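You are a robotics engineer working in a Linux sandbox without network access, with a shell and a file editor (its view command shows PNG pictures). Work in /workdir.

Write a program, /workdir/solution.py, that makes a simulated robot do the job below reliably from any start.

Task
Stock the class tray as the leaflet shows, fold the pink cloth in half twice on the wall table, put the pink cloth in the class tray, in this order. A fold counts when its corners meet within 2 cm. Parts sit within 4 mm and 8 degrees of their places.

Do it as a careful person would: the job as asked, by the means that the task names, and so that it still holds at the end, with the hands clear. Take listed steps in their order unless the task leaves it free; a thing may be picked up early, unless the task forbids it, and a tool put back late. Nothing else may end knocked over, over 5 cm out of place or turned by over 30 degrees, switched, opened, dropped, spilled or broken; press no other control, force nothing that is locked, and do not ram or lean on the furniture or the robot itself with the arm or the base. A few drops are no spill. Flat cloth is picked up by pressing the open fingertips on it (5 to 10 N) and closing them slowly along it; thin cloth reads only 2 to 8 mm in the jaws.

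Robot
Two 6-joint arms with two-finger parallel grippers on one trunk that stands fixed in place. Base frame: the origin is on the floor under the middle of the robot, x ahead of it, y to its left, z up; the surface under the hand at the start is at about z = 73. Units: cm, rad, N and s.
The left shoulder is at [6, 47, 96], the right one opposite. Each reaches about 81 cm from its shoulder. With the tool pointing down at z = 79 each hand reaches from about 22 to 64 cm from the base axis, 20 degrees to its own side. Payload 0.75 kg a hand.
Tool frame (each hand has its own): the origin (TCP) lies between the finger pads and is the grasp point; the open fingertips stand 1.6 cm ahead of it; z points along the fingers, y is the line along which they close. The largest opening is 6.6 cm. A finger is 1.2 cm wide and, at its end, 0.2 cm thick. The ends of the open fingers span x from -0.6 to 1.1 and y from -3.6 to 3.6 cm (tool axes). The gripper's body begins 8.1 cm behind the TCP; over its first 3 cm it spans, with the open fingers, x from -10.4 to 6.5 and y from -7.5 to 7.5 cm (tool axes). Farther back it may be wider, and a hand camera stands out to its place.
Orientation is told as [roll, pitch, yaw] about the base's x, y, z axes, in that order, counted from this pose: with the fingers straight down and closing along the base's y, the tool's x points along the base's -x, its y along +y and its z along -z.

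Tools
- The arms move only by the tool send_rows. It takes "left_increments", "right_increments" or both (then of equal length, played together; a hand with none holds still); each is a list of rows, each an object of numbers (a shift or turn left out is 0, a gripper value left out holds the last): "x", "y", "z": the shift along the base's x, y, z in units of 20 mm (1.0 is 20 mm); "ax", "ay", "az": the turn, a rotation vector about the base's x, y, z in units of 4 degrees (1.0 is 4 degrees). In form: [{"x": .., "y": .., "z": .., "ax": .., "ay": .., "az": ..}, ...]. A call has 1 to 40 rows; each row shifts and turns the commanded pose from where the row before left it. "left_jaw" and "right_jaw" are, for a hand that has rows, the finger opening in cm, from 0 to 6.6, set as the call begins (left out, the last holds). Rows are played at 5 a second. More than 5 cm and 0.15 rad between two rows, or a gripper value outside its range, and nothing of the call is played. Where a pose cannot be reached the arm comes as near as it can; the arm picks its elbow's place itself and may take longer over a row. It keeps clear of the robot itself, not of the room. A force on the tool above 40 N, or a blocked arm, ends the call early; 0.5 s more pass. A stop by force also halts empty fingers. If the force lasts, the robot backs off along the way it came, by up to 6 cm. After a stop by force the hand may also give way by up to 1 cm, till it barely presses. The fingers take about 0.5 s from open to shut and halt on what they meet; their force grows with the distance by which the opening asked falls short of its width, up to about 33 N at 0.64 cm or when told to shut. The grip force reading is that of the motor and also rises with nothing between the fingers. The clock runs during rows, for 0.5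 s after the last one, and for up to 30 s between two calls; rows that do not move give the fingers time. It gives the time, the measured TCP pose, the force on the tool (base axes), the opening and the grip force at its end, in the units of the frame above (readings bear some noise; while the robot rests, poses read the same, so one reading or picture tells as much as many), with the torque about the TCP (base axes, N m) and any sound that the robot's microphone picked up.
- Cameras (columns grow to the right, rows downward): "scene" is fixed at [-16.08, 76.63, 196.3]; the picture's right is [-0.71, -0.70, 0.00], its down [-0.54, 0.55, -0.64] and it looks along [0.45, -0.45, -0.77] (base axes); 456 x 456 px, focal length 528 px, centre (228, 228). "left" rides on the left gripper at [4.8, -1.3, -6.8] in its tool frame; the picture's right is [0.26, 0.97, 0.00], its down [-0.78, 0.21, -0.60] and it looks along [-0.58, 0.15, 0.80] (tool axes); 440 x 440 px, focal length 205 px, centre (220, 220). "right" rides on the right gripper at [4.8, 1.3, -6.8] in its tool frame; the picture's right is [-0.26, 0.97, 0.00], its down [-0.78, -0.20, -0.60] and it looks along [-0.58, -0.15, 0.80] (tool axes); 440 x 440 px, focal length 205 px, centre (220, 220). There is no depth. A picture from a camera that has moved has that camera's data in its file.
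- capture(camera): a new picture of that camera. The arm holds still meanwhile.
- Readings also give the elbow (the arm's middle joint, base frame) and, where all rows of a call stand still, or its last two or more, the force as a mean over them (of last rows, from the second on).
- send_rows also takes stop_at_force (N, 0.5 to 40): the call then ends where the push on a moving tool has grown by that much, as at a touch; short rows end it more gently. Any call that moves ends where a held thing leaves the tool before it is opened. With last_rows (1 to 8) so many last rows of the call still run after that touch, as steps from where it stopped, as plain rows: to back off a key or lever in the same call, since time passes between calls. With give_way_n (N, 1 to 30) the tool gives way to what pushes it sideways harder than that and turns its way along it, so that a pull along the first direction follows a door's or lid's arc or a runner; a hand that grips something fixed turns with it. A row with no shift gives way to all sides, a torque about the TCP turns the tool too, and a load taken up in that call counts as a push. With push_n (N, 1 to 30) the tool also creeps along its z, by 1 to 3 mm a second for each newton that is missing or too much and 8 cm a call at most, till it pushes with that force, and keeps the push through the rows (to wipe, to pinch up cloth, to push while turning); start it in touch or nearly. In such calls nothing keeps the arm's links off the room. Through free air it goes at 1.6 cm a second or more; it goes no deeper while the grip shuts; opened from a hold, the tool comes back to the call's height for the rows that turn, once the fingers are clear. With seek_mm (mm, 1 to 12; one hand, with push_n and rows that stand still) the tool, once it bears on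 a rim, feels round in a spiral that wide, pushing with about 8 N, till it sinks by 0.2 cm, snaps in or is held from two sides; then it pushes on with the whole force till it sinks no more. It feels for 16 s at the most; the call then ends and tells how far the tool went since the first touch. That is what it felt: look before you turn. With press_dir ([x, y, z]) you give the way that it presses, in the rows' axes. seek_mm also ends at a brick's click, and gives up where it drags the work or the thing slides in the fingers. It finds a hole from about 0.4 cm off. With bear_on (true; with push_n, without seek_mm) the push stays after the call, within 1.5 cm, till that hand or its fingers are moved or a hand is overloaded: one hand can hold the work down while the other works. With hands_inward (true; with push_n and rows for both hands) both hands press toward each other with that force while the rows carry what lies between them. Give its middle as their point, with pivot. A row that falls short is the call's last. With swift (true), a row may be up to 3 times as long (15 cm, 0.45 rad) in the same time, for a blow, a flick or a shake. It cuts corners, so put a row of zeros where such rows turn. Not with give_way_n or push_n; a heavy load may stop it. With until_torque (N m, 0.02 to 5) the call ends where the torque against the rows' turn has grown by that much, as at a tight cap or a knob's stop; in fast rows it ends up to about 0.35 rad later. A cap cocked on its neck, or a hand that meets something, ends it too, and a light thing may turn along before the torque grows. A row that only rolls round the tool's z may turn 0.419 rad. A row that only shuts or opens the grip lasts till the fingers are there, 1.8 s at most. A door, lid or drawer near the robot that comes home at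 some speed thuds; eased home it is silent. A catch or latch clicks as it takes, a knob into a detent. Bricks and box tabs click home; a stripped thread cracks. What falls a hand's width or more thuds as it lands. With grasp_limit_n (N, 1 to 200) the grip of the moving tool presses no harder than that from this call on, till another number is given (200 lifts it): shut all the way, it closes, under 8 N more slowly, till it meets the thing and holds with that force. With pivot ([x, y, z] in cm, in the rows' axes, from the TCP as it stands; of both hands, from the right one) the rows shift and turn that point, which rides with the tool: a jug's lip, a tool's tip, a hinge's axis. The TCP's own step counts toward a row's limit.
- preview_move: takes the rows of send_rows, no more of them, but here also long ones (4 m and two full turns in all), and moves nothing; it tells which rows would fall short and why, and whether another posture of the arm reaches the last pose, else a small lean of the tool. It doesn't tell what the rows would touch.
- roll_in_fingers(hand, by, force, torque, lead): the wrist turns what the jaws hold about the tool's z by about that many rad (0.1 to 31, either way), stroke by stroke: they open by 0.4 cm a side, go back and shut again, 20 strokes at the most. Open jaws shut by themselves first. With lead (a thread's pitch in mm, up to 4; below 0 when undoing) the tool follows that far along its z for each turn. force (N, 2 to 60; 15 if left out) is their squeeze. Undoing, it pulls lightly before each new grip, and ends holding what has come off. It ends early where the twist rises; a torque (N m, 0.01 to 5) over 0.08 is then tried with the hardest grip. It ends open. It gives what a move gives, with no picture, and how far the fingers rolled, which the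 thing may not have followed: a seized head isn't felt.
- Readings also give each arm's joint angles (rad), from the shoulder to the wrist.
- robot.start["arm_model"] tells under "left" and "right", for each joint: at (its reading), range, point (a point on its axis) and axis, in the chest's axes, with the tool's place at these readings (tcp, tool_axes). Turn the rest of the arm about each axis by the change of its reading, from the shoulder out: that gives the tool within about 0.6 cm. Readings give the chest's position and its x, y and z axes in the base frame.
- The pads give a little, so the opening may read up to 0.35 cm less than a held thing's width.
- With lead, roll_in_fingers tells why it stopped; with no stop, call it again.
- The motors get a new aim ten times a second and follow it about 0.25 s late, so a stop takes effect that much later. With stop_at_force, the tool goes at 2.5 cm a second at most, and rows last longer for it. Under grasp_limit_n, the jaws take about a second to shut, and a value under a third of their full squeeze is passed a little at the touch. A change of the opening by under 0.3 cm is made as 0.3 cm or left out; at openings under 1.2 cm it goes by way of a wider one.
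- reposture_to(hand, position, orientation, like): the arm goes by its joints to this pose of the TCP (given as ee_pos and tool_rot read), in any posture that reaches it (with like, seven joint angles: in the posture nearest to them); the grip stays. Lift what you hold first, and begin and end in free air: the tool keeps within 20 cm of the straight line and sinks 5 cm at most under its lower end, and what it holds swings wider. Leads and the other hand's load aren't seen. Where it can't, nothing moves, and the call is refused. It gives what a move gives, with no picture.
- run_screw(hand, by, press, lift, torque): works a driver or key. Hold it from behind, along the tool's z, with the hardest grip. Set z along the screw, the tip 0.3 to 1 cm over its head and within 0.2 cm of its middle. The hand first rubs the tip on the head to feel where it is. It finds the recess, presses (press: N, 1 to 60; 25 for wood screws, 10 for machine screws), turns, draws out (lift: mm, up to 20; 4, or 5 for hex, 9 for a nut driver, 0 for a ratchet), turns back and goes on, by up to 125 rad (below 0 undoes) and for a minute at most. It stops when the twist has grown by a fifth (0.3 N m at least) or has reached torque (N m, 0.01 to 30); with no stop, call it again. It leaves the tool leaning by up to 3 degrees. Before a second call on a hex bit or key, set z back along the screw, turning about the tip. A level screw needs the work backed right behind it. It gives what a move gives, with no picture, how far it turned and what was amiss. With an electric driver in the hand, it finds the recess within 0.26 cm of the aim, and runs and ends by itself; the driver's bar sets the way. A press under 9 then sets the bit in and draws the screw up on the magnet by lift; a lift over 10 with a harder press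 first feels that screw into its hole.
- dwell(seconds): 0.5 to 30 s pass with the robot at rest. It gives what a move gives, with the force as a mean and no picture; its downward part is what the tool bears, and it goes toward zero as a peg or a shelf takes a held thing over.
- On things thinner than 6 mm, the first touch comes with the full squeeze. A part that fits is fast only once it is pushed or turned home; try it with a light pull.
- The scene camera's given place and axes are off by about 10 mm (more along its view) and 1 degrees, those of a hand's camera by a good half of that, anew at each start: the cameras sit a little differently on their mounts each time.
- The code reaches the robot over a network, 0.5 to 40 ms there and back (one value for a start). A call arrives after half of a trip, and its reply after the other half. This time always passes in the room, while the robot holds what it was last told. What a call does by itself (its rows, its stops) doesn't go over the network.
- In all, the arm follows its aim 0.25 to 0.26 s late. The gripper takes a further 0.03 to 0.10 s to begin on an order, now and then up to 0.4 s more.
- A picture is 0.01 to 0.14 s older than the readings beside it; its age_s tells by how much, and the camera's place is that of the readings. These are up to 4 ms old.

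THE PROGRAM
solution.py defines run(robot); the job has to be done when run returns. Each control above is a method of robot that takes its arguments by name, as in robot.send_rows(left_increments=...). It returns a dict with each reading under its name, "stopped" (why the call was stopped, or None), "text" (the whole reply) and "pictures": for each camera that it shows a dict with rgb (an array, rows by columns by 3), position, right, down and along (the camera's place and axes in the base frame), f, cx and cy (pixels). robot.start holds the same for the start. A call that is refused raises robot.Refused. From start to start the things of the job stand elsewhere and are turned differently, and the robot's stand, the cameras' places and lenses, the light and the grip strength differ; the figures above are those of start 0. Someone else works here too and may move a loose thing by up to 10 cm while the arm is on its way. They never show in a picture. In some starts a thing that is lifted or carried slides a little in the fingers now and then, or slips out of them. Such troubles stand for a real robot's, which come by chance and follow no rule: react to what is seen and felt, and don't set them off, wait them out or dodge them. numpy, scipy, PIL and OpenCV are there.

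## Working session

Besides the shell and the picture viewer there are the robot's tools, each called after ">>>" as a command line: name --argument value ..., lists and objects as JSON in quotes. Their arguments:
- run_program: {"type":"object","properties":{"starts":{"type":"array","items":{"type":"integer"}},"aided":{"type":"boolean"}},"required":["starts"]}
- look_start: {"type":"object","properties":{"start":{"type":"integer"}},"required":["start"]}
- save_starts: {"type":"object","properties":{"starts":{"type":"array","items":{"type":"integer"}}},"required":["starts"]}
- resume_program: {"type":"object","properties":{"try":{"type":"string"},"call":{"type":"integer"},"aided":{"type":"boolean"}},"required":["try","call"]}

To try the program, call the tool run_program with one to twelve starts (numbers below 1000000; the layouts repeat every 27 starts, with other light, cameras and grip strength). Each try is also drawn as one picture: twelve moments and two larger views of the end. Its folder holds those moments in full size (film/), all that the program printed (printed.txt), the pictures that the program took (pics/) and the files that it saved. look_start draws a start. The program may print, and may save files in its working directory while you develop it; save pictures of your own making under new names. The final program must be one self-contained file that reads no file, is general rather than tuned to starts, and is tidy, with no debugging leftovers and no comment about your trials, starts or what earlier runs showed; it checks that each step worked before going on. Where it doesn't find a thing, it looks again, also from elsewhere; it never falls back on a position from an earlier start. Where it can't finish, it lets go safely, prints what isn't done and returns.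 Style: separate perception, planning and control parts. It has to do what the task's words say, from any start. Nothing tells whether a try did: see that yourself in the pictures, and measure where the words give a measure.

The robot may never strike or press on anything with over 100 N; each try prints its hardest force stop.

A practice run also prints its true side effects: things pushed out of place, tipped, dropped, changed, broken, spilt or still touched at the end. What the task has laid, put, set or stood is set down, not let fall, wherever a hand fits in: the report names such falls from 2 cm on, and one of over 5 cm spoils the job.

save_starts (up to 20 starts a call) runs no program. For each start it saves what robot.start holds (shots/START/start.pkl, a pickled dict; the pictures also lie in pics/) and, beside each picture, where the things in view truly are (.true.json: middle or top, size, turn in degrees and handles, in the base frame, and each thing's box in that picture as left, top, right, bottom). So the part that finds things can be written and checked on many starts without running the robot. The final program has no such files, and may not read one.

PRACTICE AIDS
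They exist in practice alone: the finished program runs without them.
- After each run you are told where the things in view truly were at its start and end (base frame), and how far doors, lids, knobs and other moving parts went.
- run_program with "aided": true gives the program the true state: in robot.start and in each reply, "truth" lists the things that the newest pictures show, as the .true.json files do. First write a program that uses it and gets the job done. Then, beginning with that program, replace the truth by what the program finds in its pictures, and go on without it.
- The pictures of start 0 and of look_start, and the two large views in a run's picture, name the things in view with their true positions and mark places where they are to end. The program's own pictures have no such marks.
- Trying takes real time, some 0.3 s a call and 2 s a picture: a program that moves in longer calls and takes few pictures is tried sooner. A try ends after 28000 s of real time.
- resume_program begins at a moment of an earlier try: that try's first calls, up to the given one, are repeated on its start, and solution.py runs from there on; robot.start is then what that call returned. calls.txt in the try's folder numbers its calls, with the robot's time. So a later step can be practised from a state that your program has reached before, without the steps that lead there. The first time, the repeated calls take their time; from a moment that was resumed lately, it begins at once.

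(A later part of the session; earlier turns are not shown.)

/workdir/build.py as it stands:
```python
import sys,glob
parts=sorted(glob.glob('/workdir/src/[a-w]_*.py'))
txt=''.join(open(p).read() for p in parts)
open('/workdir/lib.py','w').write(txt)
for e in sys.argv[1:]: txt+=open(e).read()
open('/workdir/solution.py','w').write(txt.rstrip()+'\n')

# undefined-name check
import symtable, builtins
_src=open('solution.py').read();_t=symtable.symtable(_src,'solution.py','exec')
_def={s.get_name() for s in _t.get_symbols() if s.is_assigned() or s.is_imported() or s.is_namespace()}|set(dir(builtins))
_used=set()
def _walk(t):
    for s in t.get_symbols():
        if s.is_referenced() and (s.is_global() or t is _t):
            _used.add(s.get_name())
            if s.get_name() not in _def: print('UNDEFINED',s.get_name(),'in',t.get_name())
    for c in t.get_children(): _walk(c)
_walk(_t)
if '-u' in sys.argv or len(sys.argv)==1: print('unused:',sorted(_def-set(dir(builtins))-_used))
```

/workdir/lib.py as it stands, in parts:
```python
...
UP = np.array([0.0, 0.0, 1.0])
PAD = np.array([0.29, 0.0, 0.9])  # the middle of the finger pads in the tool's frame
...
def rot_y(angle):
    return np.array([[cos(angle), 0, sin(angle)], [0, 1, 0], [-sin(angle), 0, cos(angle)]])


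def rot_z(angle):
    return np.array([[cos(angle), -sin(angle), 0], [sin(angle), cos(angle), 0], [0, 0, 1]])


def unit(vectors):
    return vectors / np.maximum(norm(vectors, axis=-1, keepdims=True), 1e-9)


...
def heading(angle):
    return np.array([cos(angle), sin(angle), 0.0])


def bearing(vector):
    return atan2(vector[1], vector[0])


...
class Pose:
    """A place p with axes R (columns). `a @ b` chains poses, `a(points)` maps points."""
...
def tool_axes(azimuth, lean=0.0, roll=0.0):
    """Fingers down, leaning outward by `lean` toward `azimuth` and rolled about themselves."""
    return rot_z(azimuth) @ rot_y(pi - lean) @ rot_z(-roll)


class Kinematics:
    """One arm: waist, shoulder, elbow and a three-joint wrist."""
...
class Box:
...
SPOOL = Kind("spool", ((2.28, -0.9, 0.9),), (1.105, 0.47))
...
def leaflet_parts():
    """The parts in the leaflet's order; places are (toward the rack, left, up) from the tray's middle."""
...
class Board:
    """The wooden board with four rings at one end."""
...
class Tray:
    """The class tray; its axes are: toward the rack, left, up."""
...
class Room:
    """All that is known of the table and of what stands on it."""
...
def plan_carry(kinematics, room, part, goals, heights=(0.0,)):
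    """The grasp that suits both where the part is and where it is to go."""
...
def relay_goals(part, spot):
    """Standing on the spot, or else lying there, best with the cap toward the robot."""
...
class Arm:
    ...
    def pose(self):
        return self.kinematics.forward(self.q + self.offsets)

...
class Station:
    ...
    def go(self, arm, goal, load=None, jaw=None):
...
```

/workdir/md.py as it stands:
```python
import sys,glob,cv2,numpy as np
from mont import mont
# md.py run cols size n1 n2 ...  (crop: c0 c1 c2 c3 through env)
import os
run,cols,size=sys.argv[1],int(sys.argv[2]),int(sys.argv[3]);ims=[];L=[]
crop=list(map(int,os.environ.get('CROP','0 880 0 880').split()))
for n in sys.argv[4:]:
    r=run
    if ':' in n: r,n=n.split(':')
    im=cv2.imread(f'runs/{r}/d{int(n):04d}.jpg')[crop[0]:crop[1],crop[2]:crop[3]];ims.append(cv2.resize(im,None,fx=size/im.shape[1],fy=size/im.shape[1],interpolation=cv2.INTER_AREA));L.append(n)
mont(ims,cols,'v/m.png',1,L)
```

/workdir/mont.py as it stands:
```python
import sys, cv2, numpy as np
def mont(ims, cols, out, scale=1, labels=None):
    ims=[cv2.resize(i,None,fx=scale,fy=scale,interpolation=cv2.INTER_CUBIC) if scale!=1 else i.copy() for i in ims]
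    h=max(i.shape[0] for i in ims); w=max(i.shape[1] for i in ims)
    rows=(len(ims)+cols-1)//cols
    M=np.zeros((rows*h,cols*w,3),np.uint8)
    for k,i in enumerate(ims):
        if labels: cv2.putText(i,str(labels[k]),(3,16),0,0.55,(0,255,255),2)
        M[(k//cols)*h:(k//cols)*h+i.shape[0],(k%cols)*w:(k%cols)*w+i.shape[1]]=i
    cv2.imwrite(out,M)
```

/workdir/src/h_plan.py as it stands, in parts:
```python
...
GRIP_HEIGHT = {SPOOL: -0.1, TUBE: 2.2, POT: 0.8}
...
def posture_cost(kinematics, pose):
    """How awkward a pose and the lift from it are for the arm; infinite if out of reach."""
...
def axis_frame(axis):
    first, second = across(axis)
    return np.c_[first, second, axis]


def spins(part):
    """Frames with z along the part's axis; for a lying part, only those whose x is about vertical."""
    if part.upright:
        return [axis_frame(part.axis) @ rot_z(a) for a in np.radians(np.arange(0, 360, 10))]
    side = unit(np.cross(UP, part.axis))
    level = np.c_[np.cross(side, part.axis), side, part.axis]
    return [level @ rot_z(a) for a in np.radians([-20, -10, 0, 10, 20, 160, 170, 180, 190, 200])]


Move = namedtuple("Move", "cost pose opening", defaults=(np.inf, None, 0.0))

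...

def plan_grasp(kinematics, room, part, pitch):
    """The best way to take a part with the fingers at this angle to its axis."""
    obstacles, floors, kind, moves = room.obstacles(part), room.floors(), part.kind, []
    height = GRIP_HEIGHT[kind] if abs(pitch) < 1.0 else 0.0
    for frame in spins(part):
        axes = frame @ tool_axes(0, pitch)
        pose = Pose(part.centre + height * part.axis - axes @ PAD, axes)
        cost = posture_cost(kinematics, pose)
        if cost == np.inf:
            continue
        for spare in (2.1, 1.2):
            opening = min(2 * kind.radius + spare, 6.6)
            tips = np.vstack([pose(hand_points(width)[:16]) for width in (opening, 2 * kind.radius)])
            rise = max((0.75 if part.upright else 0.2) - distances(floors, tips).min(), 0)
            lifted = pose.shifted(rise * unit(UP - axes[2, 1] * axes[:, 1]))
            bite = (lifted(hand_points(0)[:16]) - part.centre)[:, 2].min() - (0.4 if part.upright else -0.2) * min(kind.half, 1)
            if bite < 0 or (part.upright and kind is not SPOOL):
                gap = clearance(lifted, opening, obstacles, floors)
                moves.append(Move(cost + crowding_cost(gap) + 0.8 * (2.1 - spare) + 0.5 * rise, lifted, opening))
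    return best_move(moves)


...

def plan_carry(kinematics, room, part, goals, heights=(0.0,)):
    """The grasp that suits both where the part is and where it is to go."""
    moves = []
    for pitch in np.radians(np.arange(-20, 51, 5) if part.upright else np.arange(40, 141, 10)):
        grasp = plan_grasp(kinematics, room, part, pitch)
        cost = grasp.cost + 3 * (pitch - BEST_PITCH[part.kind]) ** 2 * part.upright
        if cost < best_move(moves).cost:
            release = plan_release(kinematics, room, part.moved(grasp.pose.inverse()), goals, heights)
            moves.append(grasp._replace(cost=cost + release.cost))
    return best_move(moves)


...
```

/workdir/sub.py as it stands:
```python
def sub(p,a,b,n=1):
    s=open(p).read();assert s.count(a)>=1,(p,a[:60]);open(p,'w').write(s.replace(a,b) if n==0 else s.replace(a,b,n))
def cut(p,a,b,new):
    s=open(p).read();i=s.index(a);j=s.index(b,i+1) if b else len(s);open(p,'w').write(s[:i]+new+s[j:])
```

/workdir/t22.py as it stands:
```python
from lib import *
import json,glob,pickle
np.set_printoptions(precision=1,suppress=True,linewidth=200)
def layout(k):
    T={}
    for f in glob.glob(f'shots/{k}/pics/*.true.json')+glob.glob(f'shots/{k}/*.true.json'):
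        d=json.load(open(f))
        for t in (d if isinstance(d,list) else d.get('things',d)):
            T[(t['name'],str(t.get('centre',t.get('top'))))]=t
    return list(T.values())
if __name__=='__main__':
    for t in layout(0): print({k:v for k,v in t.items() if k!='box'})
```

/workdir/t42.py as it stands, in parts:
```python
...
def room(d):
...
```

```bash
cd /workdir && python build.py >/dev/null; python -c "
from t22 import *
for t in layout(12): print({k:v for k,v in t.items() if k not in('box',)})
" | cut -c1-260; sed -n 1,201p src/e_room.py | grep -n "class Board" -A32; grep -n "def find_leaflet" -A25 src/e_room.py
```

```text
{'name': 'class tray', 'centre': [48.2, -35.5, 76.4], 'size': [23.0, 35.0, 6.8], 'yaw': -86.0, 'tilt': 0, 'foot_top_z': [73.0, 79.8]}
{'name': 'ribbon spool', 'centre': [29.8, 34.9, 74.2], 'size': [4.6, 4.4, 1.8], 'yaw': -11.0, 'tilt': 9, 'foot_top_z': [72.9, 75.5]}
{'name': 'ribbon spool', 'centre': [48.6, 43.4, 74.5], 'size': [4.6, 4.4, 1.8], 'yaw': -15.0, 'tilt': 0, 'foot_top_z': [73.6, 75.4]}
{'name': 'ribbon spool', 'centre': [38.6, 43.8, 74.5], 'size': [4.6, 4.4, 1.8], 'yaw': 76.0, 'tilt': 0, 'foot_top_z': [73.6, 75.4]}
{'name': 'ribbon spool', 'centre': [47.7, 31.3, 74.5], 'size': [4.6, 4.4, 1.8], 'yaw': 166.0, 'tilt': 0, 'foot_top_z': [73.6, 75.4]}
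{'name': 'ribbon spool', 'centre': [31.6, 21.9, 73.9], 'size': [4.6, 4.4, 1.8], 'yaw': 3.0, 'tilt': 0, 'foot_top_z': [73.0, 74.8]}
{'name': 'stamen tube', 'centre': [41.2, 49.6, 76.4], 'size': [1.8, 1.8, 6.8], 'yaw': -75.0, 'tilt': 0, 'foot_top_z': [73.0, 79.8]}
{'name': 'stamen tube', 'centre': [55.3, 27.0, 77.0], 'size': [1.8, 1.8, 6.8], 'yaw': -83.0, 'tilt': 0, 'foot_top_z': [73.6, 80.4]}
{'name': 'stamen tube', 'centre': [59.6, 34.5, 77.0], 'size': [1.8, 1.8, 6.8], 'yaw': -83.0, 'tilt': 0, 'foot_top_z': [73.6, 80.4]}
{'name': 'stamen tube', 'centre': [62.9, 47.8, 76.4], 'size': [1.8, 1.8, 6.8], 'yaw': 81.0, 'tilt': 0, 'foot_top_z': [73.0, 79.8]}
{'name': 'tint pot', 'centre': [66.5, 26.0, 75.1], 'size': [2.7, 2.7, 4.2], 'yaw': 36.0, 'tilt': 0, 'foot_top_z': [73.0, 77.2]}
{'name': 'tint pot', 'centre': [37.4, 34.1, 75.7], 'size': [2.7, 2.7, 4.2], 'yaw': 118.0, 'tilt': 0, 'foot_top_z': [73.6, 77.8]}
{'name': 'pink cloth', 'centre': [43.4, -0.2, 73.1], 'corners': [[29.2, -16.6, 73.1], [56.8, -16.5, 73.1], [57.6, 15.6, 73.1], [29.8, 16.6, 73.1]], 'top_z': 74.1, 'own_corners': [[29.8, 16.6, 73.1], [29.2, -16.6, 73.1], [56.8, -16.5, 73.1], [57.6, 15.6, 73.1]]
{'name': 'wall table', 'top': [51.0, 0.0, 73.0], 'size': [98.0, 45.7], 'yaw': -90.0}
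{'name': 'class tray', 'top': [42.4, -36.0, 73.5], 'size': [22.0, 22.5], 'yaw': -86.0}
{'name': 'parts board', 'centre': [47.2, 34.5, 74.1], 'size': [19.0, 31.0, 2.2], 'yaw': -90.0, 'tilt': 0, 'foot_top_z': [73.0, 75.2]}
36:class Board:
37-    """The wooden board with four rings at one end."""
38-
39-    SIZE = (31.0, 19.0)
40-    RINGS = np.array([(11.6, v, 0.0) for v in (-6.9, -2.3, 2.3, 6.9)])
41-
42-    def __init__(self, pose):
43-        self.pose = pose
44-
45-    def solids(self):
46-        length, width = np.array(self.SIZE) / 2
47-        return ([Box(self.pose, (-length, -width, -2), (length, width, BOARD_TOP))]
48-                + [Cylinder(ring, UP, 1.6, 0, 2.2) for ring in self.pose(self.RINGS)])
49-
50-
51-def find_board(views, low, high):
52-    top = TopView(views, low + [0, TABLE_WIDTH / 2, 0], high, TABLE_Z + BOARD_TOP)
53-    wood = (top.tones[..., 1] > 0.1) & (top.tones[..., 1] < 0.5) & (top.tones[..., 2] < -0.2)
54-    pose, cover = find_rectangle(top, wood, Board.SIZE, np.radians(np.arange(-20, 21, 1.5)))
55-    if cover < 0.5:
56-        return None
57-    ends = [pose, pose.turned(pi * UP)]
58-    holes = [np.concatenate([view.sample(view.project(end(Board.RINGS + 2.0 * UP))).mean(1) for view in views]) for end in ends]
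59-    return Board(ends[np.argmin(np.median(holes, 1))])
60-
61-
62-def find_leaflet(views, low, high):
63-    """A box round the leaning leaflet, from the line where its warm white sheet meets the table."""
64-    top = TopView(views, (high[0] - 22, low[1]), high, TABLE_Z)
65-    bright, red, blue = np.moveaxis(top.tones, -1, 0)
66-    paper = np.where((abs(red - 0.05) < 0.1) & (abs(blue) < 0.1) & (top.count > 0), bright + 3 * red, -9)
67-    foot = np.clip((np.roll(paper, -3, 0) - bright - 3 * np.clip(red, 0, 0.02)) / 0.2, 0, 1)
68-    foot[-20:] = 0
62:def find_leaflet(views, low, high):
63-    """A box round the leaning leaflet, from the line where its warm white sheet meets the table."""
64-    top = TopView(views, (high[0] - 22, low[1]), high, TABLE_Z)
65-    bright, red, blue = np.moveaxis(top.tones, -1, 0)
66-    paper = np.where((abs(red - 0.05) < 0.1) & (abs(blue) < 0.1) & (top.count > 0), bright + 3 * red, -9)
67-    foot = np.clip((np.roll(paper, -3, 0) - bright - 3 * np.clip(red, 0, 0.02)) / 0.2, 0, 1)
68-    foot[-20:] = 0
69-    pose, cover = find_rectangle(top, foot, (0.5, LEAFLET_WIDTH), np.radians(np.arange(-10, 10.1, 0.5)))
70-    if cover < 0.3:
71-        return None
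72-    half = LEAFLET_WIDTH / 2 + 1.0
73-    return Box(Pose(pose.p, pose.R @ rot_y(radians(15))), (-0.4, -half, 0), (12, half, 32))
74-
75-
76-class Tray:
77-    """The class tray; its axes are: toward the rack, left, up."""
78-
79-    LENGTH, WIDTH, FLOOR, RIM = 17.5, 11.45, 0.5, 2.05
80-    DIVIDER, COMPARTMENT = (5.48, 6.11, 2.22), -5.75
81-    PEGS, PEG_RADIUS, PEG_TOP = np.array([(13.54, 7.8, 0.0), (13.54, -7.8, 0.0)]), 0.41, 6.47
82-    CUPS = ([(np.array([14.03, v, 0]), 1.33, 1.72, 1.83) for v in (2.19, -2.19)]
83-            + [(np.array([8.26, v, 0]), 0.82, 1.21, 2.76) for v in (6.9, 2.3, -2.3, -6.9)])
84-    BRIGHT, BLUE, WOOD, ANY = range(4)
85-
86-    def __init__(self, pose, fit=0.0):
87-        self.pose, self.fit = pose, fit
```

```bash
cd /workdir && cat > t58.py <<'E'
from t22 import *
import sys
KL,KR=Kinematics('left'),Kinematics('right')
ORDER=['green','white','red','yellow','grey','black','orange','cream','pink','purple','brown']
def full_room(k):
    T=layout(k);g=lambda n:[t for t in T if n in t['name']]
    tab=g('wall table')[0];xf=32.25 if tab['top'][0]>53 else 27.25;ty=tab['top'][1]
    b=[t for t in g('parts board') if 'centre' in t][0]
    board=Board(Pose([*b['centre'][:2],73],rot_z(radians(b['yaw']+90))))
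    lf=g('leaflet');ly,lyaw=(lf[0]['centre'][1],lf[0]['yaw']) if lf and 'centre' in lf[0] else (ty+1,-90)
    leaf=Box(Pose([xf+34.75,ly,73],rot_z(radians(lyaw+90))@rot_y(radians(15))),(-0.4,-22,0),(12,22,32))
    r=Room(np.array([xf,ty-50,73]),np.array([xf+47.5,ty+50,73]),board,leaf)
    tr=[t for t in g('class tray') if 'centre' in t][0]
    r.tray=Tray(Pose([*tr['centre'][:2],73.3],rot_z(radians(tr['yaw']+90))))
    c=np.array(g('cloth')[0]['corners']);r.cloth=c
    P={p.colour:p for p in leaflet_parts()}
    ts=g('ribbon spool')+g('stamen tube')+g('tint pot')
    if len(ts)!=11: print('layout',k,'has',len(ts));return r,None
    for col,t in zip(ORDER,ts):
        ax=UP
        if t['tilt']>45: ax=t.get('axis',None)
        r.parts[col]=replace(P[col],centre=np.array(t['centre']),axis=UP if t['tilt']<45 else heading(radians(t['yaw'])))
    return r,ts
if __name__=='__main__':
  for k in map(int,sys.argv[1:]) if sys.argv[1:] else range(27):
    r,ts=full_room(k)
    if ts is None: continue
    spot=np.r_[r.cloth.mean(0)[:2]-[5,0],73.1];out=[]
    for p in leaflet_parts():
        part=r.parts[p.colour]
        goals=relay_goals(part,spot if part.kind is not SPOOL else np.array([r.low[0]+3,-2,73]))
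        m=plan_carry(KL,r,part,goals)
        out.append(f"{p.colour[:3]}{'' if part.upright else '_'}:{m.cost:.0f}")
        del r.parts[p.colour];r.stocked.append(p)
    print(k,r.low[0],' '.join(out),flush=True)
E
python -c "
from t22 import *
for k in (14,7,1):
  for t in layout(k):
    if t.get('tilt',0)>45 or 'leaf' in t['name']: print(k,{k:v for k,v in t.items() if k not in('box',)})
"; time python t58.py
```

```text
14 {'name': 'tint pot', 'centre': [71.0, 30.9, 74.3], 'size': [2.7, 2.7, 4.2], 'yaw': 90.0, 'tilt': 89, 'foot_top_z': [72.4, 76.2]}
7 {'name': 'tint pot', 'centre': [46.6, 31.4, 74.3], 'size': [2.7, 2.7, 4.2], 'yaw': 5.0, 'tilt': 89, 'foot_top_z': [72.8, 75.9]}
1 {'name': 'stamen tube', 'centre': [56.9, 26.5, 73.9], 'size': [1.8, 1.8, 6.8], 'yaw': 169.0, 'tilt': 89, 'foot_top_z': [72.7, 75.0]}Traceback (most recent call last):
  File "/workdir/t58.py", line 26, in <module>
    r,ts=full_room(k)
         ~~~~~~~~~^^^
  File "/workdir/t58.py", line 8, in full_room
    b=[t for t in g('parts board') if 'centre' in t][0]
      ~~~~~~~~~~~~~~~~~~~~~~~~~~~~~~~~~~~~~~~~~~~~~~^^^
IndexError: list index out of range

real	0m0.313s
user	0m0.485s
sys	0m0.028s
```

```bash
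cd /workdir && python - <<'E'
from sub import *
sub('t58.py',"b=[t for t in g('parts board') if 'centre' in t][0]","b=([t for t in g('parts board') if 'centre' in t]+[dict(centre=[xf+20,ty+34.5],yaw=-90)])[0]")
E
time python t58.py; python -c "
from t22 import *
for k in range(27):
  print(k,[(t.get('centre'),t['yaw'],t['size']) for t in layout(k) if 'leaf' in t['name'] and 'centre' in t])
" | grep -v '\[\]'
```

```text
0 32.25 pur:0 bro:0 gre:1 whi:1 red:0 yel:1 gre:3 bla:1 ora_:5 cre:0 pin:1
1 32.25 pur:2 bro:0 gre:1 whi:1 red:1 yel:1 gre:1 bla:2 ora_:13 cre:0 pin:0
2 32.25 pur:0 bro:0 gre:1 whi:12 red:1 yel:0 gre:3 bla:14 ora:1 cre:0 pin:0
3 27.25 pur:1 bro:0 gre:0 whi:0 red:1 yel:inf gre:2 bla:1 ora:0 cre:0 pin:1
4 32.25 pur:2 bro:8 gre:5 whi:1 red:1 yel:0 gre:1 bla:0 ora:0 cre:1 pin:0
5 [([73.5, 11.5, 87.7], -90.0, [42.0, 12.1, 29.5])]
11 [([68.4, 9.2, 87.7], -89.0, [42.0, 12.1, 29.5])]
15 [([72.4, 5.5, 87.7], -92.0, [42.0, 12.1, 29.5])]
16 [([72.3, 6.5, 87.7], -90.0, [42.0, 12.1, 29.5])]
20 [([72.3, 1.6, 87.7], -89.0, [42.0, 12.1, 29.5])]
21 [([68.6, 0.8, 87.7], -91.0, [42.0, 12.1, 29.5])]
22 [([68.5, 11.5, 87.7], -90.0, [42.0, 12.1, 29.5])]
24 [([73.5, 6.5, 87.7], -90.0, [42.0, 12.1, 29.5])]Traceback (most recent call last):
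  File "/workdir/t58.py", line 26, in <module>
    r,ts=full_room(k)
         ~~~~~~~~~^^^
  File "/workdir/t58.py", line 7, in full_room
    tab=g('wall table')[0];xf=32.25 if tab['top'][0]>53 else 27.25;ty=tab['top'][1]
        ~~~~~~~~~~~~~~~^^^
IndexError: list index out of range

real	0m31.286s
user	0m31.115s
sys	0m0.044s
```

```bash
cd /workdir && python -c "
from t22 import *
for k in range(27):
  T=layout(k);g=lambda n:[t for t in T if n in t['name']]
  print(k,[t.get('top',t.get('centre')) for t in g('wall table')],[(t['centre'][:2],t['yaw']) for t in g('parts board') if 'centre' in t],len(g('spool')),len(g('tube')),len(g('pot')))
"; ls shots | head -50 | tr '\n' ' '
```

```text
0 [[56.0, 5.0, 73.0]] [] 5 4 2
1 [[56.0, 5.0, 73.0]] [([52.2, 39.5], -90.0)] 5 4 2
2 [[56.0, 10.0, 73.0]] [] 5 4 2
3 [[51.1, 5.0, 73.0]] [([46.7, 38.9], -90.0)] 5 4 2
4 [[56.0, 5.0, 73.0]] [] 5 4 2
5 [] [([52.2, 44.5], -90.0)] 5 4 2
6 [[51.0, 0.0, 73.0]] [([47.2, 34.5], -90.0)] 5 4 2
7 [[51.1, 10.0, 73.0]] [([47.2, 44.5], -90.0)] 5 4 2
8 [[51.0, 0.0, 73.0]] [([47.2, 34.5], -90.0)] 5 4 2
9 [[56.1, 5.0, 73.0]] [([52.2, 39.5], -90.0)] 5 4 2
10 [] [] 5 4 2
11 [[51.1, 10.0, 73.0]] [] 5 4 2
12 [[51.0, 0.0, 73.0]] [([47.2, 34.5], -90.0)] 5 4 2
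13 [[51.0, 0.0, 73.0]] [([47.2, 34.5], -90.0)] 5 4 2
14 [[56.0, 5.0, 73.0]] [([52.2, 39.5], -90.0)] 5 4 2
15 [] [([52.2, 39.5], -90.0)] 5 4 2
16 [] [([52.2, 39.5], -90.0)] 5 4 2
17 [[56.1, 5.0, 73.0]] [([52.2, 39.5], -90.0)] 5 4 2
18 [[56.1, 5.0, 73.0]] [([52.2, 39.5], -90.0)] 5 4 2
19 [[51.0, 10.0, 73.0]] [([47.2, 44.5], -90.0)] 5 4 2
20 [] [] 5 3 2
21 [[51.0, 0.0, 73.0]] [] 5 4 2
22 [[51.1, 10.0, 73.0]] [] 5 4 2
23 [[56.1, 15.0, 73.0]] [([52.9, 49.6], -91.0)] 5 4 2
24 [[56.0, 5.0, 73.0]] [] 4 4 1
25 [[51.0, -5.0, 73.0]] [([47.2, 29.5], -90.0)] 5 4 2
26 [[56.1, 5.0, 73.0]] [([52.2, 39.5], -90.0)] 5 4 2
0 1 10 11 12 13 14 15 16 17 18 19 2 20 21 22 23 24 25 26 27 28 29 3 30 4 5 6 7 8 9 
```

```bash
cd /workdir && ls runs/0[78]*/state*.pkl | sed -E 's#runs/([0-9]+)_start([0-9]+)/.*#\1 \2#' | awk '{print $2%27, $1"_"$2}' | sort -n | awk '{a[$1]=a[$1]" "$2} END{for(k in a) print k,a[k]}' | sort -n
```

```text
0  073_297 076_0 077_270 084_351 085_378 086_405
1  073_298 084_352 085_379 086_406
2  073_272 075_272 076_2 083_326
3  084_354 085_381 086_408
4  075_301
5  073_275 075_275 076_5 077_275 083_329 084_356 085_383 086_410
6  073_276 075_276 076_6 077_276 084_357 085_384 086_411
7  073_277 075_277 076_7 077_277 078_277 078_304 083_331
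8  084_359 085_386 086_413
9  075_306 077_306 078_306 083_333
10  076_10 077_280 078_280 083_334 084_361 085_388 086_415
11  073_281 075_281 077_281
13  076_13 078_283 083_337 084_364 085_391 086_418
16  076_16 078_286 083_340
18  084_369 085_396 086_423
19  075_316 083_343
20  076_20 077_290 078_290
21  078_291 083_345 084_372 085_399 086_426
23  073_293 075_293 076_23 077_293 078_293 083_347 084_374 085_401 086_428
25  075_295 077_295 078_295 083_349 084_376 085_403 086_430
```

```bash
cd /workdir && python - <<'E'
from sub import *
sub('t58.py',"tab=g('wall table')[0];xf=32.25 if tab['top'][0]>53 else 27.25;ty=tab['top'][1]",
"xf=27.25 if k in(3,6,7,8,11,12,13,19,21,22,25) else 32.25;ty=g('wall table')[0]['top'][1] if g('wall table') else {5:10,10:5,15:5,16:5,20:0}[k]")
sub('t58.py',"if len(ts)!=11: print('layout',k,'has',len(ts));return r,None","ts=(g('ribbon spool')+[None])[:5]+(g('stamen tube')+[None])[:4]+(g('tint pot')+[None])[:2]")
sub('t58.py',"        ax=UP\n        if t['tilt']>45: ax=t.get('axis',None)\n","        if t is None: continue\n")
sub('t58.py',"        part=r.parts[p.colour]\n","        if p.colour not in r.parts: continue\n        part=r.parts[p.colour]\n")
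E
(python t58.py $(seq 5 15) > /tmp/a.txt &  python t58.py $(seq 16 26) > /tmp/b.txt; wait); cat /tmp/a.txt /tmp/b.txt
```

```text
5 32.25 pur:0 bro:0 gre:0 whi:5 red:1 yel:1 gre:1 bla:0 ora:0 cre_:2 pin:0
6 27.25 pur:0 bro:0 gre:0 whi:1 red:1 yel:2 gre:0 bla:0 ora_:15 cre:0 pin:0
7 27.25 pur:0 bro_:10 gre:0 whi:2 red:1 yel:1 gre:1 bla:0 ora:0 cre:0 pin:1
8 27.25 pur:0 bro:1 gre:1 whi:1 red:0 yel:0 gre:0 bla:1 ora:1 cre:0 pin:1
9 32.25 pur:0 bro:1 gre:0 whi:0 red:1 yel:0 gre:0 bla:6 ora:0 cre:1 pin:1
10 32.25 pur:1 bro:1 gre:0 whi:0 red:1 yel:0 gre:0 bla_:inf ora:0 cre:1 pin:3
11 27.25 pur_:11 bro:0 gre:1 whi:0 red:1 yel:2 gre:1 bla:0 ora:0 cre:0 pin:0
12 27.25 pur:inf bro:0 gre:1 whi:0 red:1 yel:0 gre:1 bla:0 ora:0 cre:0 pin:0
13 27.25 pur:0 bro_:inf gre:0 whi:1 red:1 yel:1 gre:1 bla:1 ora:0 cre:0 pin:0
14 32.25 pur:1 bro_:inf gre:1 whi:0 red:1 yel:1 gre:1 bla:0 ora:0 cre:0 pin:0
15 32.25 pur:0 bro:0 gre:1 whi:4 red:1 yel:0 gre:1 bla:0 ora:0 cre:0 pin:0
16 32.25 pur:0 bro:0 gre:1 whi:1 red:0 yel:3 gre:1 bla:0 ora_:inf cre:0 pin:1
17 32.25 pur:3 bro:1 gre:1 whi:1 red:1 yel:0 gre:1 bla:0 ora:1 cre:1 pin:0
18 32.25 pur:0 bro:0 gre:1 whi:4 red:0 yel:1 gre:1 bla:0 ora:0 cre:0 pin:0
19 27.25 pur:0 bro:3 gre:1 whi:1 red:1 yel:0 gre:0 bla:2 ora:inf cre:1 pin:0
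20 32.25 pur:1 bro_:11 gre:1 whi:0 red:1 yel:4 gre:1 bla:1 ora_:inf cre:0
21 27.25 pur:4 bro:0 gre:0 whi:1 red:0 yel:1 gre:1 bla:0 ora:1 cre:0 pin:0
22 27.25 pur:2 bro:0 gre:1 whi:0 red:1 yel:1 gre:3 bla:1 ora:0 cre_:4 pin:1
23 32.25 pur:0 bro:0 gre:1 whi:0 red:1 yel:4 gre:1 bla:0 ora:0 cre:0 pin:0
24 32.25 pur:6 gre:1 whi:1 red:3 yel:1 bla:0 ora:0 cre:0 pin:0
25 27.25 pur:3 bro:1 gre:0 whi:1 red:6 yel:0 gre:1 bla:1 ora:0 cre:2 pin:0
26 32.25 pur:0 bro:0 gre:0 whi:2 red:1 yel:1 gre:1 bla:5 ora:3 cre:0 pin:0
```

```bash
cd /workdir && cat > t59.py <<'E'
from t58 import *
cases={3:'yellow',10:'black',12:'purple',13:'brown',14:'brown',16:'orange',19:'orange',20:'orange',2:'black'}
def upto(k,col):
    r,ts=full_room(k)
    for p in leaflet_parts():
        if p.colour==col: break
        r.parts.pop(p.colour,None);r.stocked.append(p)
    return r
def cost(r,part):
    spot=np.r_[r.cloth.mean(0)[:2]-[5,0],73.1]
    return plan_carry(KL,r,part,relay_goals(part,spot if part.kind is not SPOOL else np.array([r.low[0]+3,-2,73]))).cost
if __name__=='__main__':
  for k,col in cases.items():
    r=upto(k,col);part=r.parts[col];out=[]
    print(k,col,part.centre,part.axis,'span',round(norm((part.centre-KL.shoulder)[:2])),'xf',r.low[0],'board',r.board.pose.p[:2],'flipped',None if part.upright else round(cost(r,replace(part,axis=-part.axis)),1))
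    for c,o in list(r.parts.items()):
        if c!=col and norm(o.centre-part.centre)<16:
            del r.parts[c];out.append(f'{c}{o.centre[:2]}:{cost(r,part):.1f}');r.parts[c]=o
    l=r.leaflet;r.leaflet=None;out.append(f'leaflet:{cost(r,part):.1f}');r.leaflet=l
    l=r.board;r.board=None;out.append(f'board:{cost(r,part):.1f}')
    r.leaflet=None;r.parts={col:part};out.append(f'all:{cost(r,part):.1f}')
    print('    ',' '.join(out),flush=True)
E
python t59.py
```

```text
3 yellow [66.1 29.9 73.9] [0. 0. 1.] span 62 xf 27.25 board [46.7 38.9] flipped None
     grey[69.2 39.4]:inf leaflet:1.0 board:inf all:1.0
10 black [71.1 26.8 73.8] [0. 1. 0.] span 68 xf 32.25 board [52.2 39.5] flipped inf
     orange[64.2 14.1]:inf pink[75.1 33.4]:inf leaflet:inf board:inf all:inf
12 purple [66.5 26.  75.1] [0. 0. 1.] span 64 xf 27.25 board [47.2 34.5] flipped None
     orange[55.3 27. ]:inf cream[59.6 34.5]:3.3 leaflet:1.7 board:inf all:0.5
13 brown [65.2 28.9 74.3] [-0.1  1.   0. ] span 62 xf 27.25 board [47.2 34.5] flipped 30.2
     green[53.2 26.9]:inf pink[67.5 32.1]:8.5 leaflet:18.3 board:inf all:4.1
14 brown [71.  30.9 74.3] [0. 1. 0.] span 67 xf 32.25 board [52.2 39.5] flipped inf
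     grey[57.6 25.7]:inf leaflet:inf board:inf all:inf
16 orange [71.2 45.3 73.8] [0.3 1.  0. ] span 65 xf 32.25 board [52.2 39.5] flipped inf
     leaflet:inf board:inf all:inf
19 orange [71.6 34.7 76.4] [0. 0. 1.] span 67 xf 27.25 board [47.2 44.5] flipped None
     leaflet:1.6 board:inf all:1.6
20 orange [71.1 33.3 73.8] [-0. -1.  0.] span 67 xf 32.25 board [52.2 34.5] flipped inf
     leaflet:inf board:inf all:inf
2 black [74.  36.9 76.4] [0. 0. 1.] span 69 xf 32.25 board [52.2 44.5] flipped None
     pink[66.8 39.8]:3.4 leaflet:2.8 board:13.7 all:1.8
```

```bash
cd /workdir && for s in 10 16 20 13 14 12 2; do echo == $s; grep -E "^pick left|TROUBLE" runs/076_start$s/out.txt | awk '{print}' | cut -c1-150 | grep -vE "cost [0-4]\.[0-9] " | uniq | head -6; done; python -c "
from t22 import *
for k in (10,16,20,13,14):
  for t in layout(k):
    if t.get('tilt',0)>45: print(k,t['name'],t['centre'],t['yaw'],t['box'] if 'box' in t else '')
"
```

```text
== 10
pick left black tube [71.09 27.17 74.04] [ 1.   -0.02 -0.05] cost 17.0 lean 37 az -1 open 3.8
== 16
pick left orange tube [71.63 44.87 73.73] [ 0.96 -0.29 -0.  ] cost 15.2 lean 31 az 0 open 3.8
TROUBLE 472 orange tube the right hand was stopped on its way
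== 20
pick left orange tube [70.9  34.05 73.44] [ 1.    0.01 -0.05] cost 16.0 lean 37 az 0 open 3.8
pick left cream tube [73.56 27.55 75.99] [-0.01  0.01  1.  ] cost 12.4 lean 51 az -50 open 2.9
== 13
pick left brown pot [65.32 28.88 74.52] [ 1.    0.05 -0.01] cost 13.9 lean 35 az -28 open 4.8
== 14
TROUBLE 117 brown pot no hand can get at the brown pot
TROUBLE 129 brown pot no hand can get at the brown pot
TROUBLE 137 brown pot no hand can get at the brown pot
TROUBLE 145 brown pot no hand can get at the brown pot
TROUBLE 153 brown pot no hand can get at the brown pot
TROUBLE 161 brown pot no hand can get at the brown pot
== 12
TROUBLE 81 purple pot no hand can get at the purple pot
TROUBLE 89 purple pot no hand can get at the purple pot
TROUBLE 97 purple pot no hand can get at the purple pot
TROUBLE 105 purple pot no hand can get at the purple pot
TROUBLE 113 purple pot no hand can get at the purple pot
TROUBLE 121 purple pot no hand can get at the purple pot
== 2
pick left white spool [73.75 44.48 73.92] [0.   0.01 1.  ] cost 15.0 lean 35 az -11 open 6.6
pick left black tube [73.73 37.29 76.37] [-0.01  0.    1.  ] cost 10.3 lean 45 az -50 open 3.8
10 stamen tube [71.1, 26.8, 73.8] 89.0 
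16 stamen tube [71.2, 45.3, 73.8] 74.0 [276, 266, 302, 288]
20 stamen tube [71.1, 33.3, 73.8] -91.0 [0, 255, 9, 264]
20 tint pot [62.1, 46.7, 74.3] -178.0 
13 tint pot [65.2, 28.9, 74.3] 94.0 [205, 242, 220, 261]
14 tint pot [71.0, 30.9, 74.3] 90.0 [201, 250, 214, 268]
```

```bash
cd /workdir && sed -i "s/heading(radians(t\['yaw'\]))/heading(radians(t['yaw']-90))/" t58.py && python t59.py 2>&1 | tail -18; grep -n "searched" runs/076_start14/out.txt | head -3; ls runs/076_start14/d01*.jpg | head -20 | tr '\n' ' '
```

```text
3 yellow [66.1 29.9 73.9] [0. 0. 1.] span 62 xf 27.25 board [46.7 38.9] flipped None
     grey[69.2 39.4]:inf leaflet:1.0 board:inf all:1.0
10 black [71.1 26.8 73.8] [ 1. -0.  0.] span 68 xf 32.25 board [52.2 39.5] flipped inf
     orange[64.2 14.1]:inf pink[75.1 33.4]:inf leaflet:18.6 board:inf all:18.6
12 purple [66.5 26.  75.1] [0. 0. 1.] span 64 xf 27.25 board [47.2 34.5] flipped None
     orange[55.3 27. ]:inf cream[59.6 34.5]:3.3 leaflet:1.7 board:inf all:0.5
13 brown [65.2 28.9 74.3] [1.  0.1 0. ] span 62 xf 27.25 board [47.2 34.5] flipped 12.2
     green[53.2 26.9]:14.7 pink[67.5 32.1]:14.2 leaflet:14.0 board:14.7 all:13.4
14 brown [71.  30.9 74.3] [1. 0. 0.] span 67 xf 32.25 board [52.2 39.5] flipped inf
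     grey[57.6 25.7]:28.2 leaflet:15.5 board:28.2 all:15.0
16 orange [71.2 45.3 73.8] [ 1.  -0.3  0. ] span 65 xf 32.25 board [52.2 39.5] flipped 3.8
     leaflet:14.6 board:14.6 all:14.6
19 orange [71.6 34.7 76.4] [0. 0. 1.] span 67 xf 27.25 board [47.2 44.5] flipped None
     leaflet:1.6 board:inf all:1.6
20 orange [71.1 33.3 73.8] [-1.  0.  0.] span 67 xf 32.25 board [52.2 34.5] flipped 16.5
     leaflet:11.6 board:3.0 all:3.0
2 black [74.  36.9 76.4] [0. 0. 1.] span 69 xf 32.25 board [52.2 44.5] flipped None
     pink[66.8 39.8]:3.4 leaflet:2.8 board:13.7 all:1.8
42:  searched brown pot [70.82 30.36 74.07] [70.82 30.33 74.13]
44:  searched brown pot [70.82 30.33 74.13] [70.87 30.33 74.09]
46:  searched brown pot [70.87 30.33 74.09] [70.88 30.31 74.03]
runs/076_start14/d0105.jpg runs/076_start14/d0107.jpg runs/076_start14/d0112.jpg runs/076_start14/d0114.jpg runs/076_start14/d0117.jpg runs/076_start14/d0123.jpg runs/076_start14/d0125.jpg runs/076_start14/d0127.jpg runs/076_start14/d0129.jpg runs/076_start14/d0131.jpg runs/076_start14/d0133.jpg runs/076_start14/d0135.jpg runs/076_start14/d0137.jpg runs/076_start14/d0139.jpg runs/076_start14/d0141.jpg runs/076_start14/d0143.jpg runs/076_start14/d0145.jpg runs/076_start14/d0147.jpg runs/076_start14/d0149.jpg runs/076_start14/d0151.jpg 
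```

```bash
cd /workdir && python md.py x 3 440 076_start14:123 076_start14:125 076_start14:127 076_start12:83 076_start12:85 076_start12:87 2>&1 | tail -2
```

```text
(no output)
```

View /workdir/v/m.png

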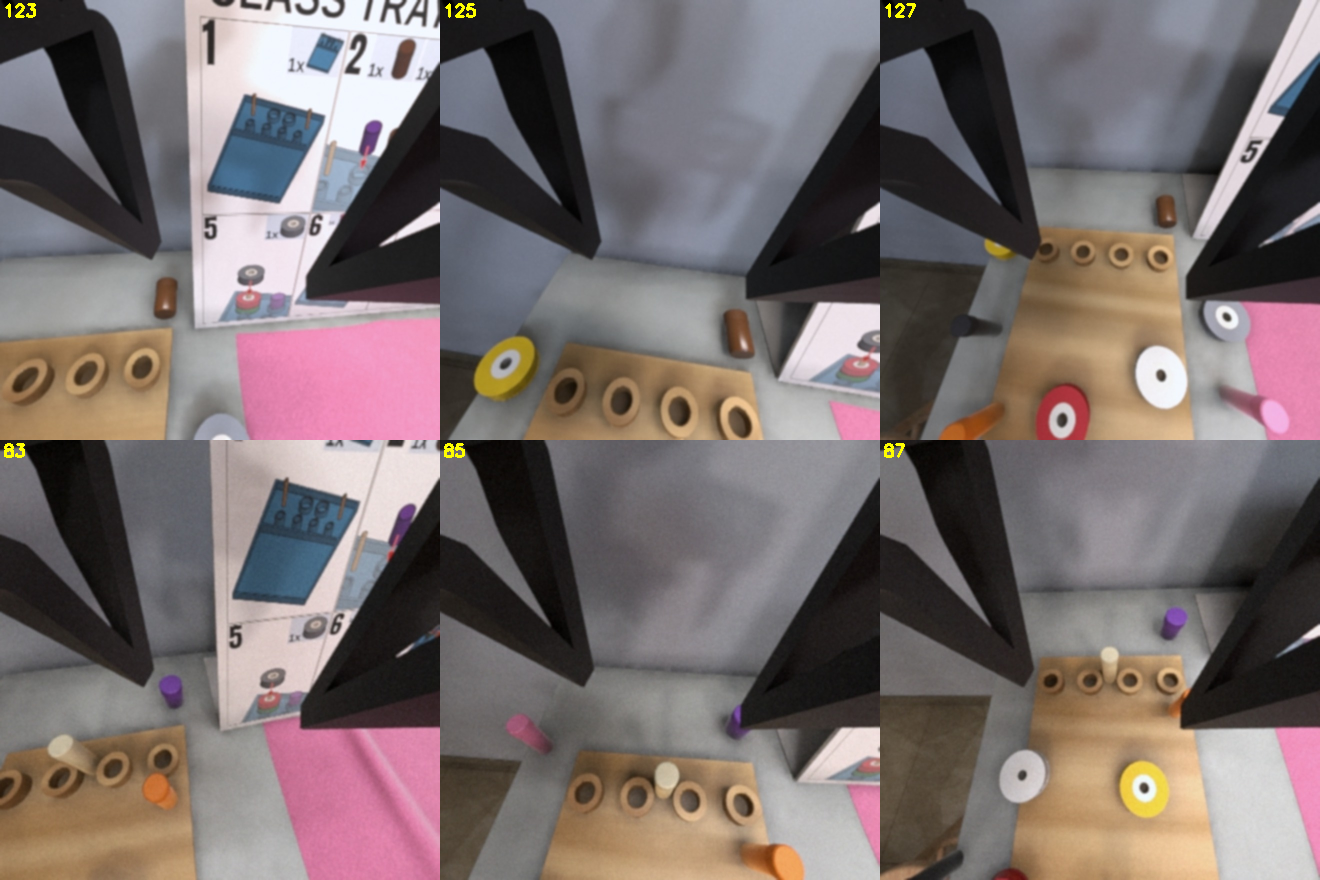

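```bash
cd /workdir && cp -r src src_bak_087 && python - <<'E'
from sub import *
f='src/h_plan.py'
cut(f,"def spins(part):","Move = namedtuple",'''def spins(part, step=10):
    """Frames with z along the part's axis; for a lying part, only those whose x is about vertical."""
    if part.upright:
        return [axis_frame(part.axis) @ rot_z(a) for a in np.radians(np.arange(0, 360, step))]
    side = unit(np.cross(UP, part.axis))
    level = np.c_[np.cross(side, part.axis), side, part.axis]
    return [level @ rot_z(radians(a + flip)) for a in range(-20, 21, step) for flip in (0, 180)]


def grasp_poses(part, pitch, thorough):
    """Tool poses round a part, each with a cost. A lying part will turn into fingers that are a little askew."""
    height = GRIP_HEIGHT[part.kind] if abs(pitch) < 1.0 else 0.0
    shifts, skews = [0.0], [0.0]
    if thorough and not part.upright:
        height, shifts, skews = 0.0, np.array([0, -0.4, 0.4]) * part.kind.half, np.radians([0, -14, 14])
    for frame, shift, skew in product(spins(part, 5 if thorough and part.upright else 10), shifts, skews):
        axes = rot_z(skew) @ frame @ tool_axes(0, pitch)
        yield abs(shift) + 8 * abs(skew), Pose(part.centre + (height + shift) * part.axis - axes @ PAD, axes)


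''')
cut(f,"def plan_grasp(","        if cost == np.inf:",'''def plan_grasp(kinematics, room, part, pitch, thorough):
    """The best way to take a part with the fingers at this angle to its axis."""
    obstacles, floors, kind, moves = room.obstacles(part), room.floors(), part.kind, []
    for cost, pose in grasp_poses(part, pitch, thorough):
        cost += posture_cost(kinematics, pose)
''')
sub(f,"unit(UP - axes[2, 1] * axes[:, 1])","unit(UP - pose.R[2, 1] * pose.R[:, 1])")
cut(f,"def plan_carry(","        cost = grasp.cost + 3",'''def plan_carry(kinematics, room, part, goals, heights=(0.0,), thorough=False):
    """The grasp that suits both where the part is and where it is to go."""
    moves = []
    for pitch in np.radians(np.arange(-20, 56, 5) if part.upright else np.arange(40, 141, 5 if thorough else 10)):
        grasp = plan_grasp(kinematics, room, part, pitch, thorough)
''')
E
python build.py >/dev/null; cat > t60.py <<'E'
from t59 import *
import time
def cost(r,part,th):
    spot=np.r_[r.cloth.mean(0)[:2]-[5,0],73.1]
    m=plan_carry(KL,r,part,relay_goals(part,spot if part.kind is not SPOOL else np.array([r.low[0]+3,-2,73])),thorough=th)
    return 'inf' if m.pose is None else f"{m.cost:.1f}({degrees(acos(-m.pose.R[2,2])):.0f},{degrees(bearing(m.pose.R[:,2])):.0f})"
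for k,col in cases.items():
    r=upto(k,col);part=r.parts[col];L=r.leaflet
    for p in [part] if part.upright else [part,replace(part,axis=-part.axis)]:
        out=[];t0=time.time()
        for sh in (0,0.7,1.4,2.1):
            r.leaflet=Box(L.pose,-L.half+[0,sh,0],L.half-[0,sh,0])
            out.append(cost(r,p,False)+'/'+cost(r,p,True))
        print(k,col,*out,round((time.time()-t0)/4,1),flush=True)
E
python t60.py
```

```text
3 yellow inf/15.3(45,-75) 10.7(45,-70)/8.0(45,-75) 6.8(40,-70)/6.8(40,-70) 4.6(40,-70)/4.6(40,-70) 0.5
10 black inf/inf inf/inf inf/inf inf/inf 0.2
10 black inf/inf inf/inf inf/inf inf/inf 0.2
12 purple inf/12.9(40,-75) inf/12.2(40,-75) inf/12.2(40,-75) 9.7(20,-30)/9.7(20,-30) 0.5
13 brown 14.7(28,-39)/14.4(31,-13) 14.0(31,-13)/14.0(31,-13) 14.0(31,-13)/13.7(27,-16) 14.0(31,-13)/13.7(27,-16) 1.0
13 brown 12.2(31,-13)/9.1(35,-10) 12.2(31,-13)/9.1(35,-10) 12.2(31,-13)/9.1(35,-10) 12.2(31,-13)/9.1(35,-10) 1.0
14 brown 28.2(36,-31)/21.2(40,-40) 19.0(36,-31)/17.5(36,-31) 16.8(36,-31)/15.9(40,-26) 16.0(36,-31)/15.7(40,-26) 0.7
14 brown inf/11.4(44,-36) 16.2(44,-22)/7.4(44,-36) 11.1(41,-12)/7.0(41,-26) 11.1(41,-12)/5.4(36,-14) 0.5
16 orange 14.6(31,1)/14.6(35,-16) 14.6(31,1)/14.6(35,-16) 14.6(31,1)/14.6(35,-16) 14.6(31,1)/14.6(35,-16) 0.8
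16 orange 3.8(41,-28)/3.1(35,-16) 3.8(41,-28)/3.1(35,-16) 3.8(41,-28)/3.1(35,-16) 3.8(41,-28)/3.1(35,-16) 0.6
19 orange inf/inf 7.1(55,-40)/6.8(55,-45) 3.7(50,-40)/3.7(50,-40) 3.6(50,-40)/3.0(50,-35) 0.4
20 orange 11.6(41,11)/3.3(40,-1) 11.6(41,11)/3.3(40,-1) 11.6(41,11)/3.3(40,-1) 11.6(41,11)/3.3(40,-1) 0.4
20 orange 16.5(31,-18)/15.9(35,-1) 16.5(31,-18)/15.9(35,-1) 16.5(31,-18)/15.9(35,-1) 16.5(31,-18)/15.9(35,-1) 0.5
2 black 13.7(50,-40)/12.7(40,-25) 6.7(40,-30)/6.4(40,-25) 5.8(40,-20)/5.8(40,-20) 4.5(35,-20)/4.5(35,-20) 0.3
```

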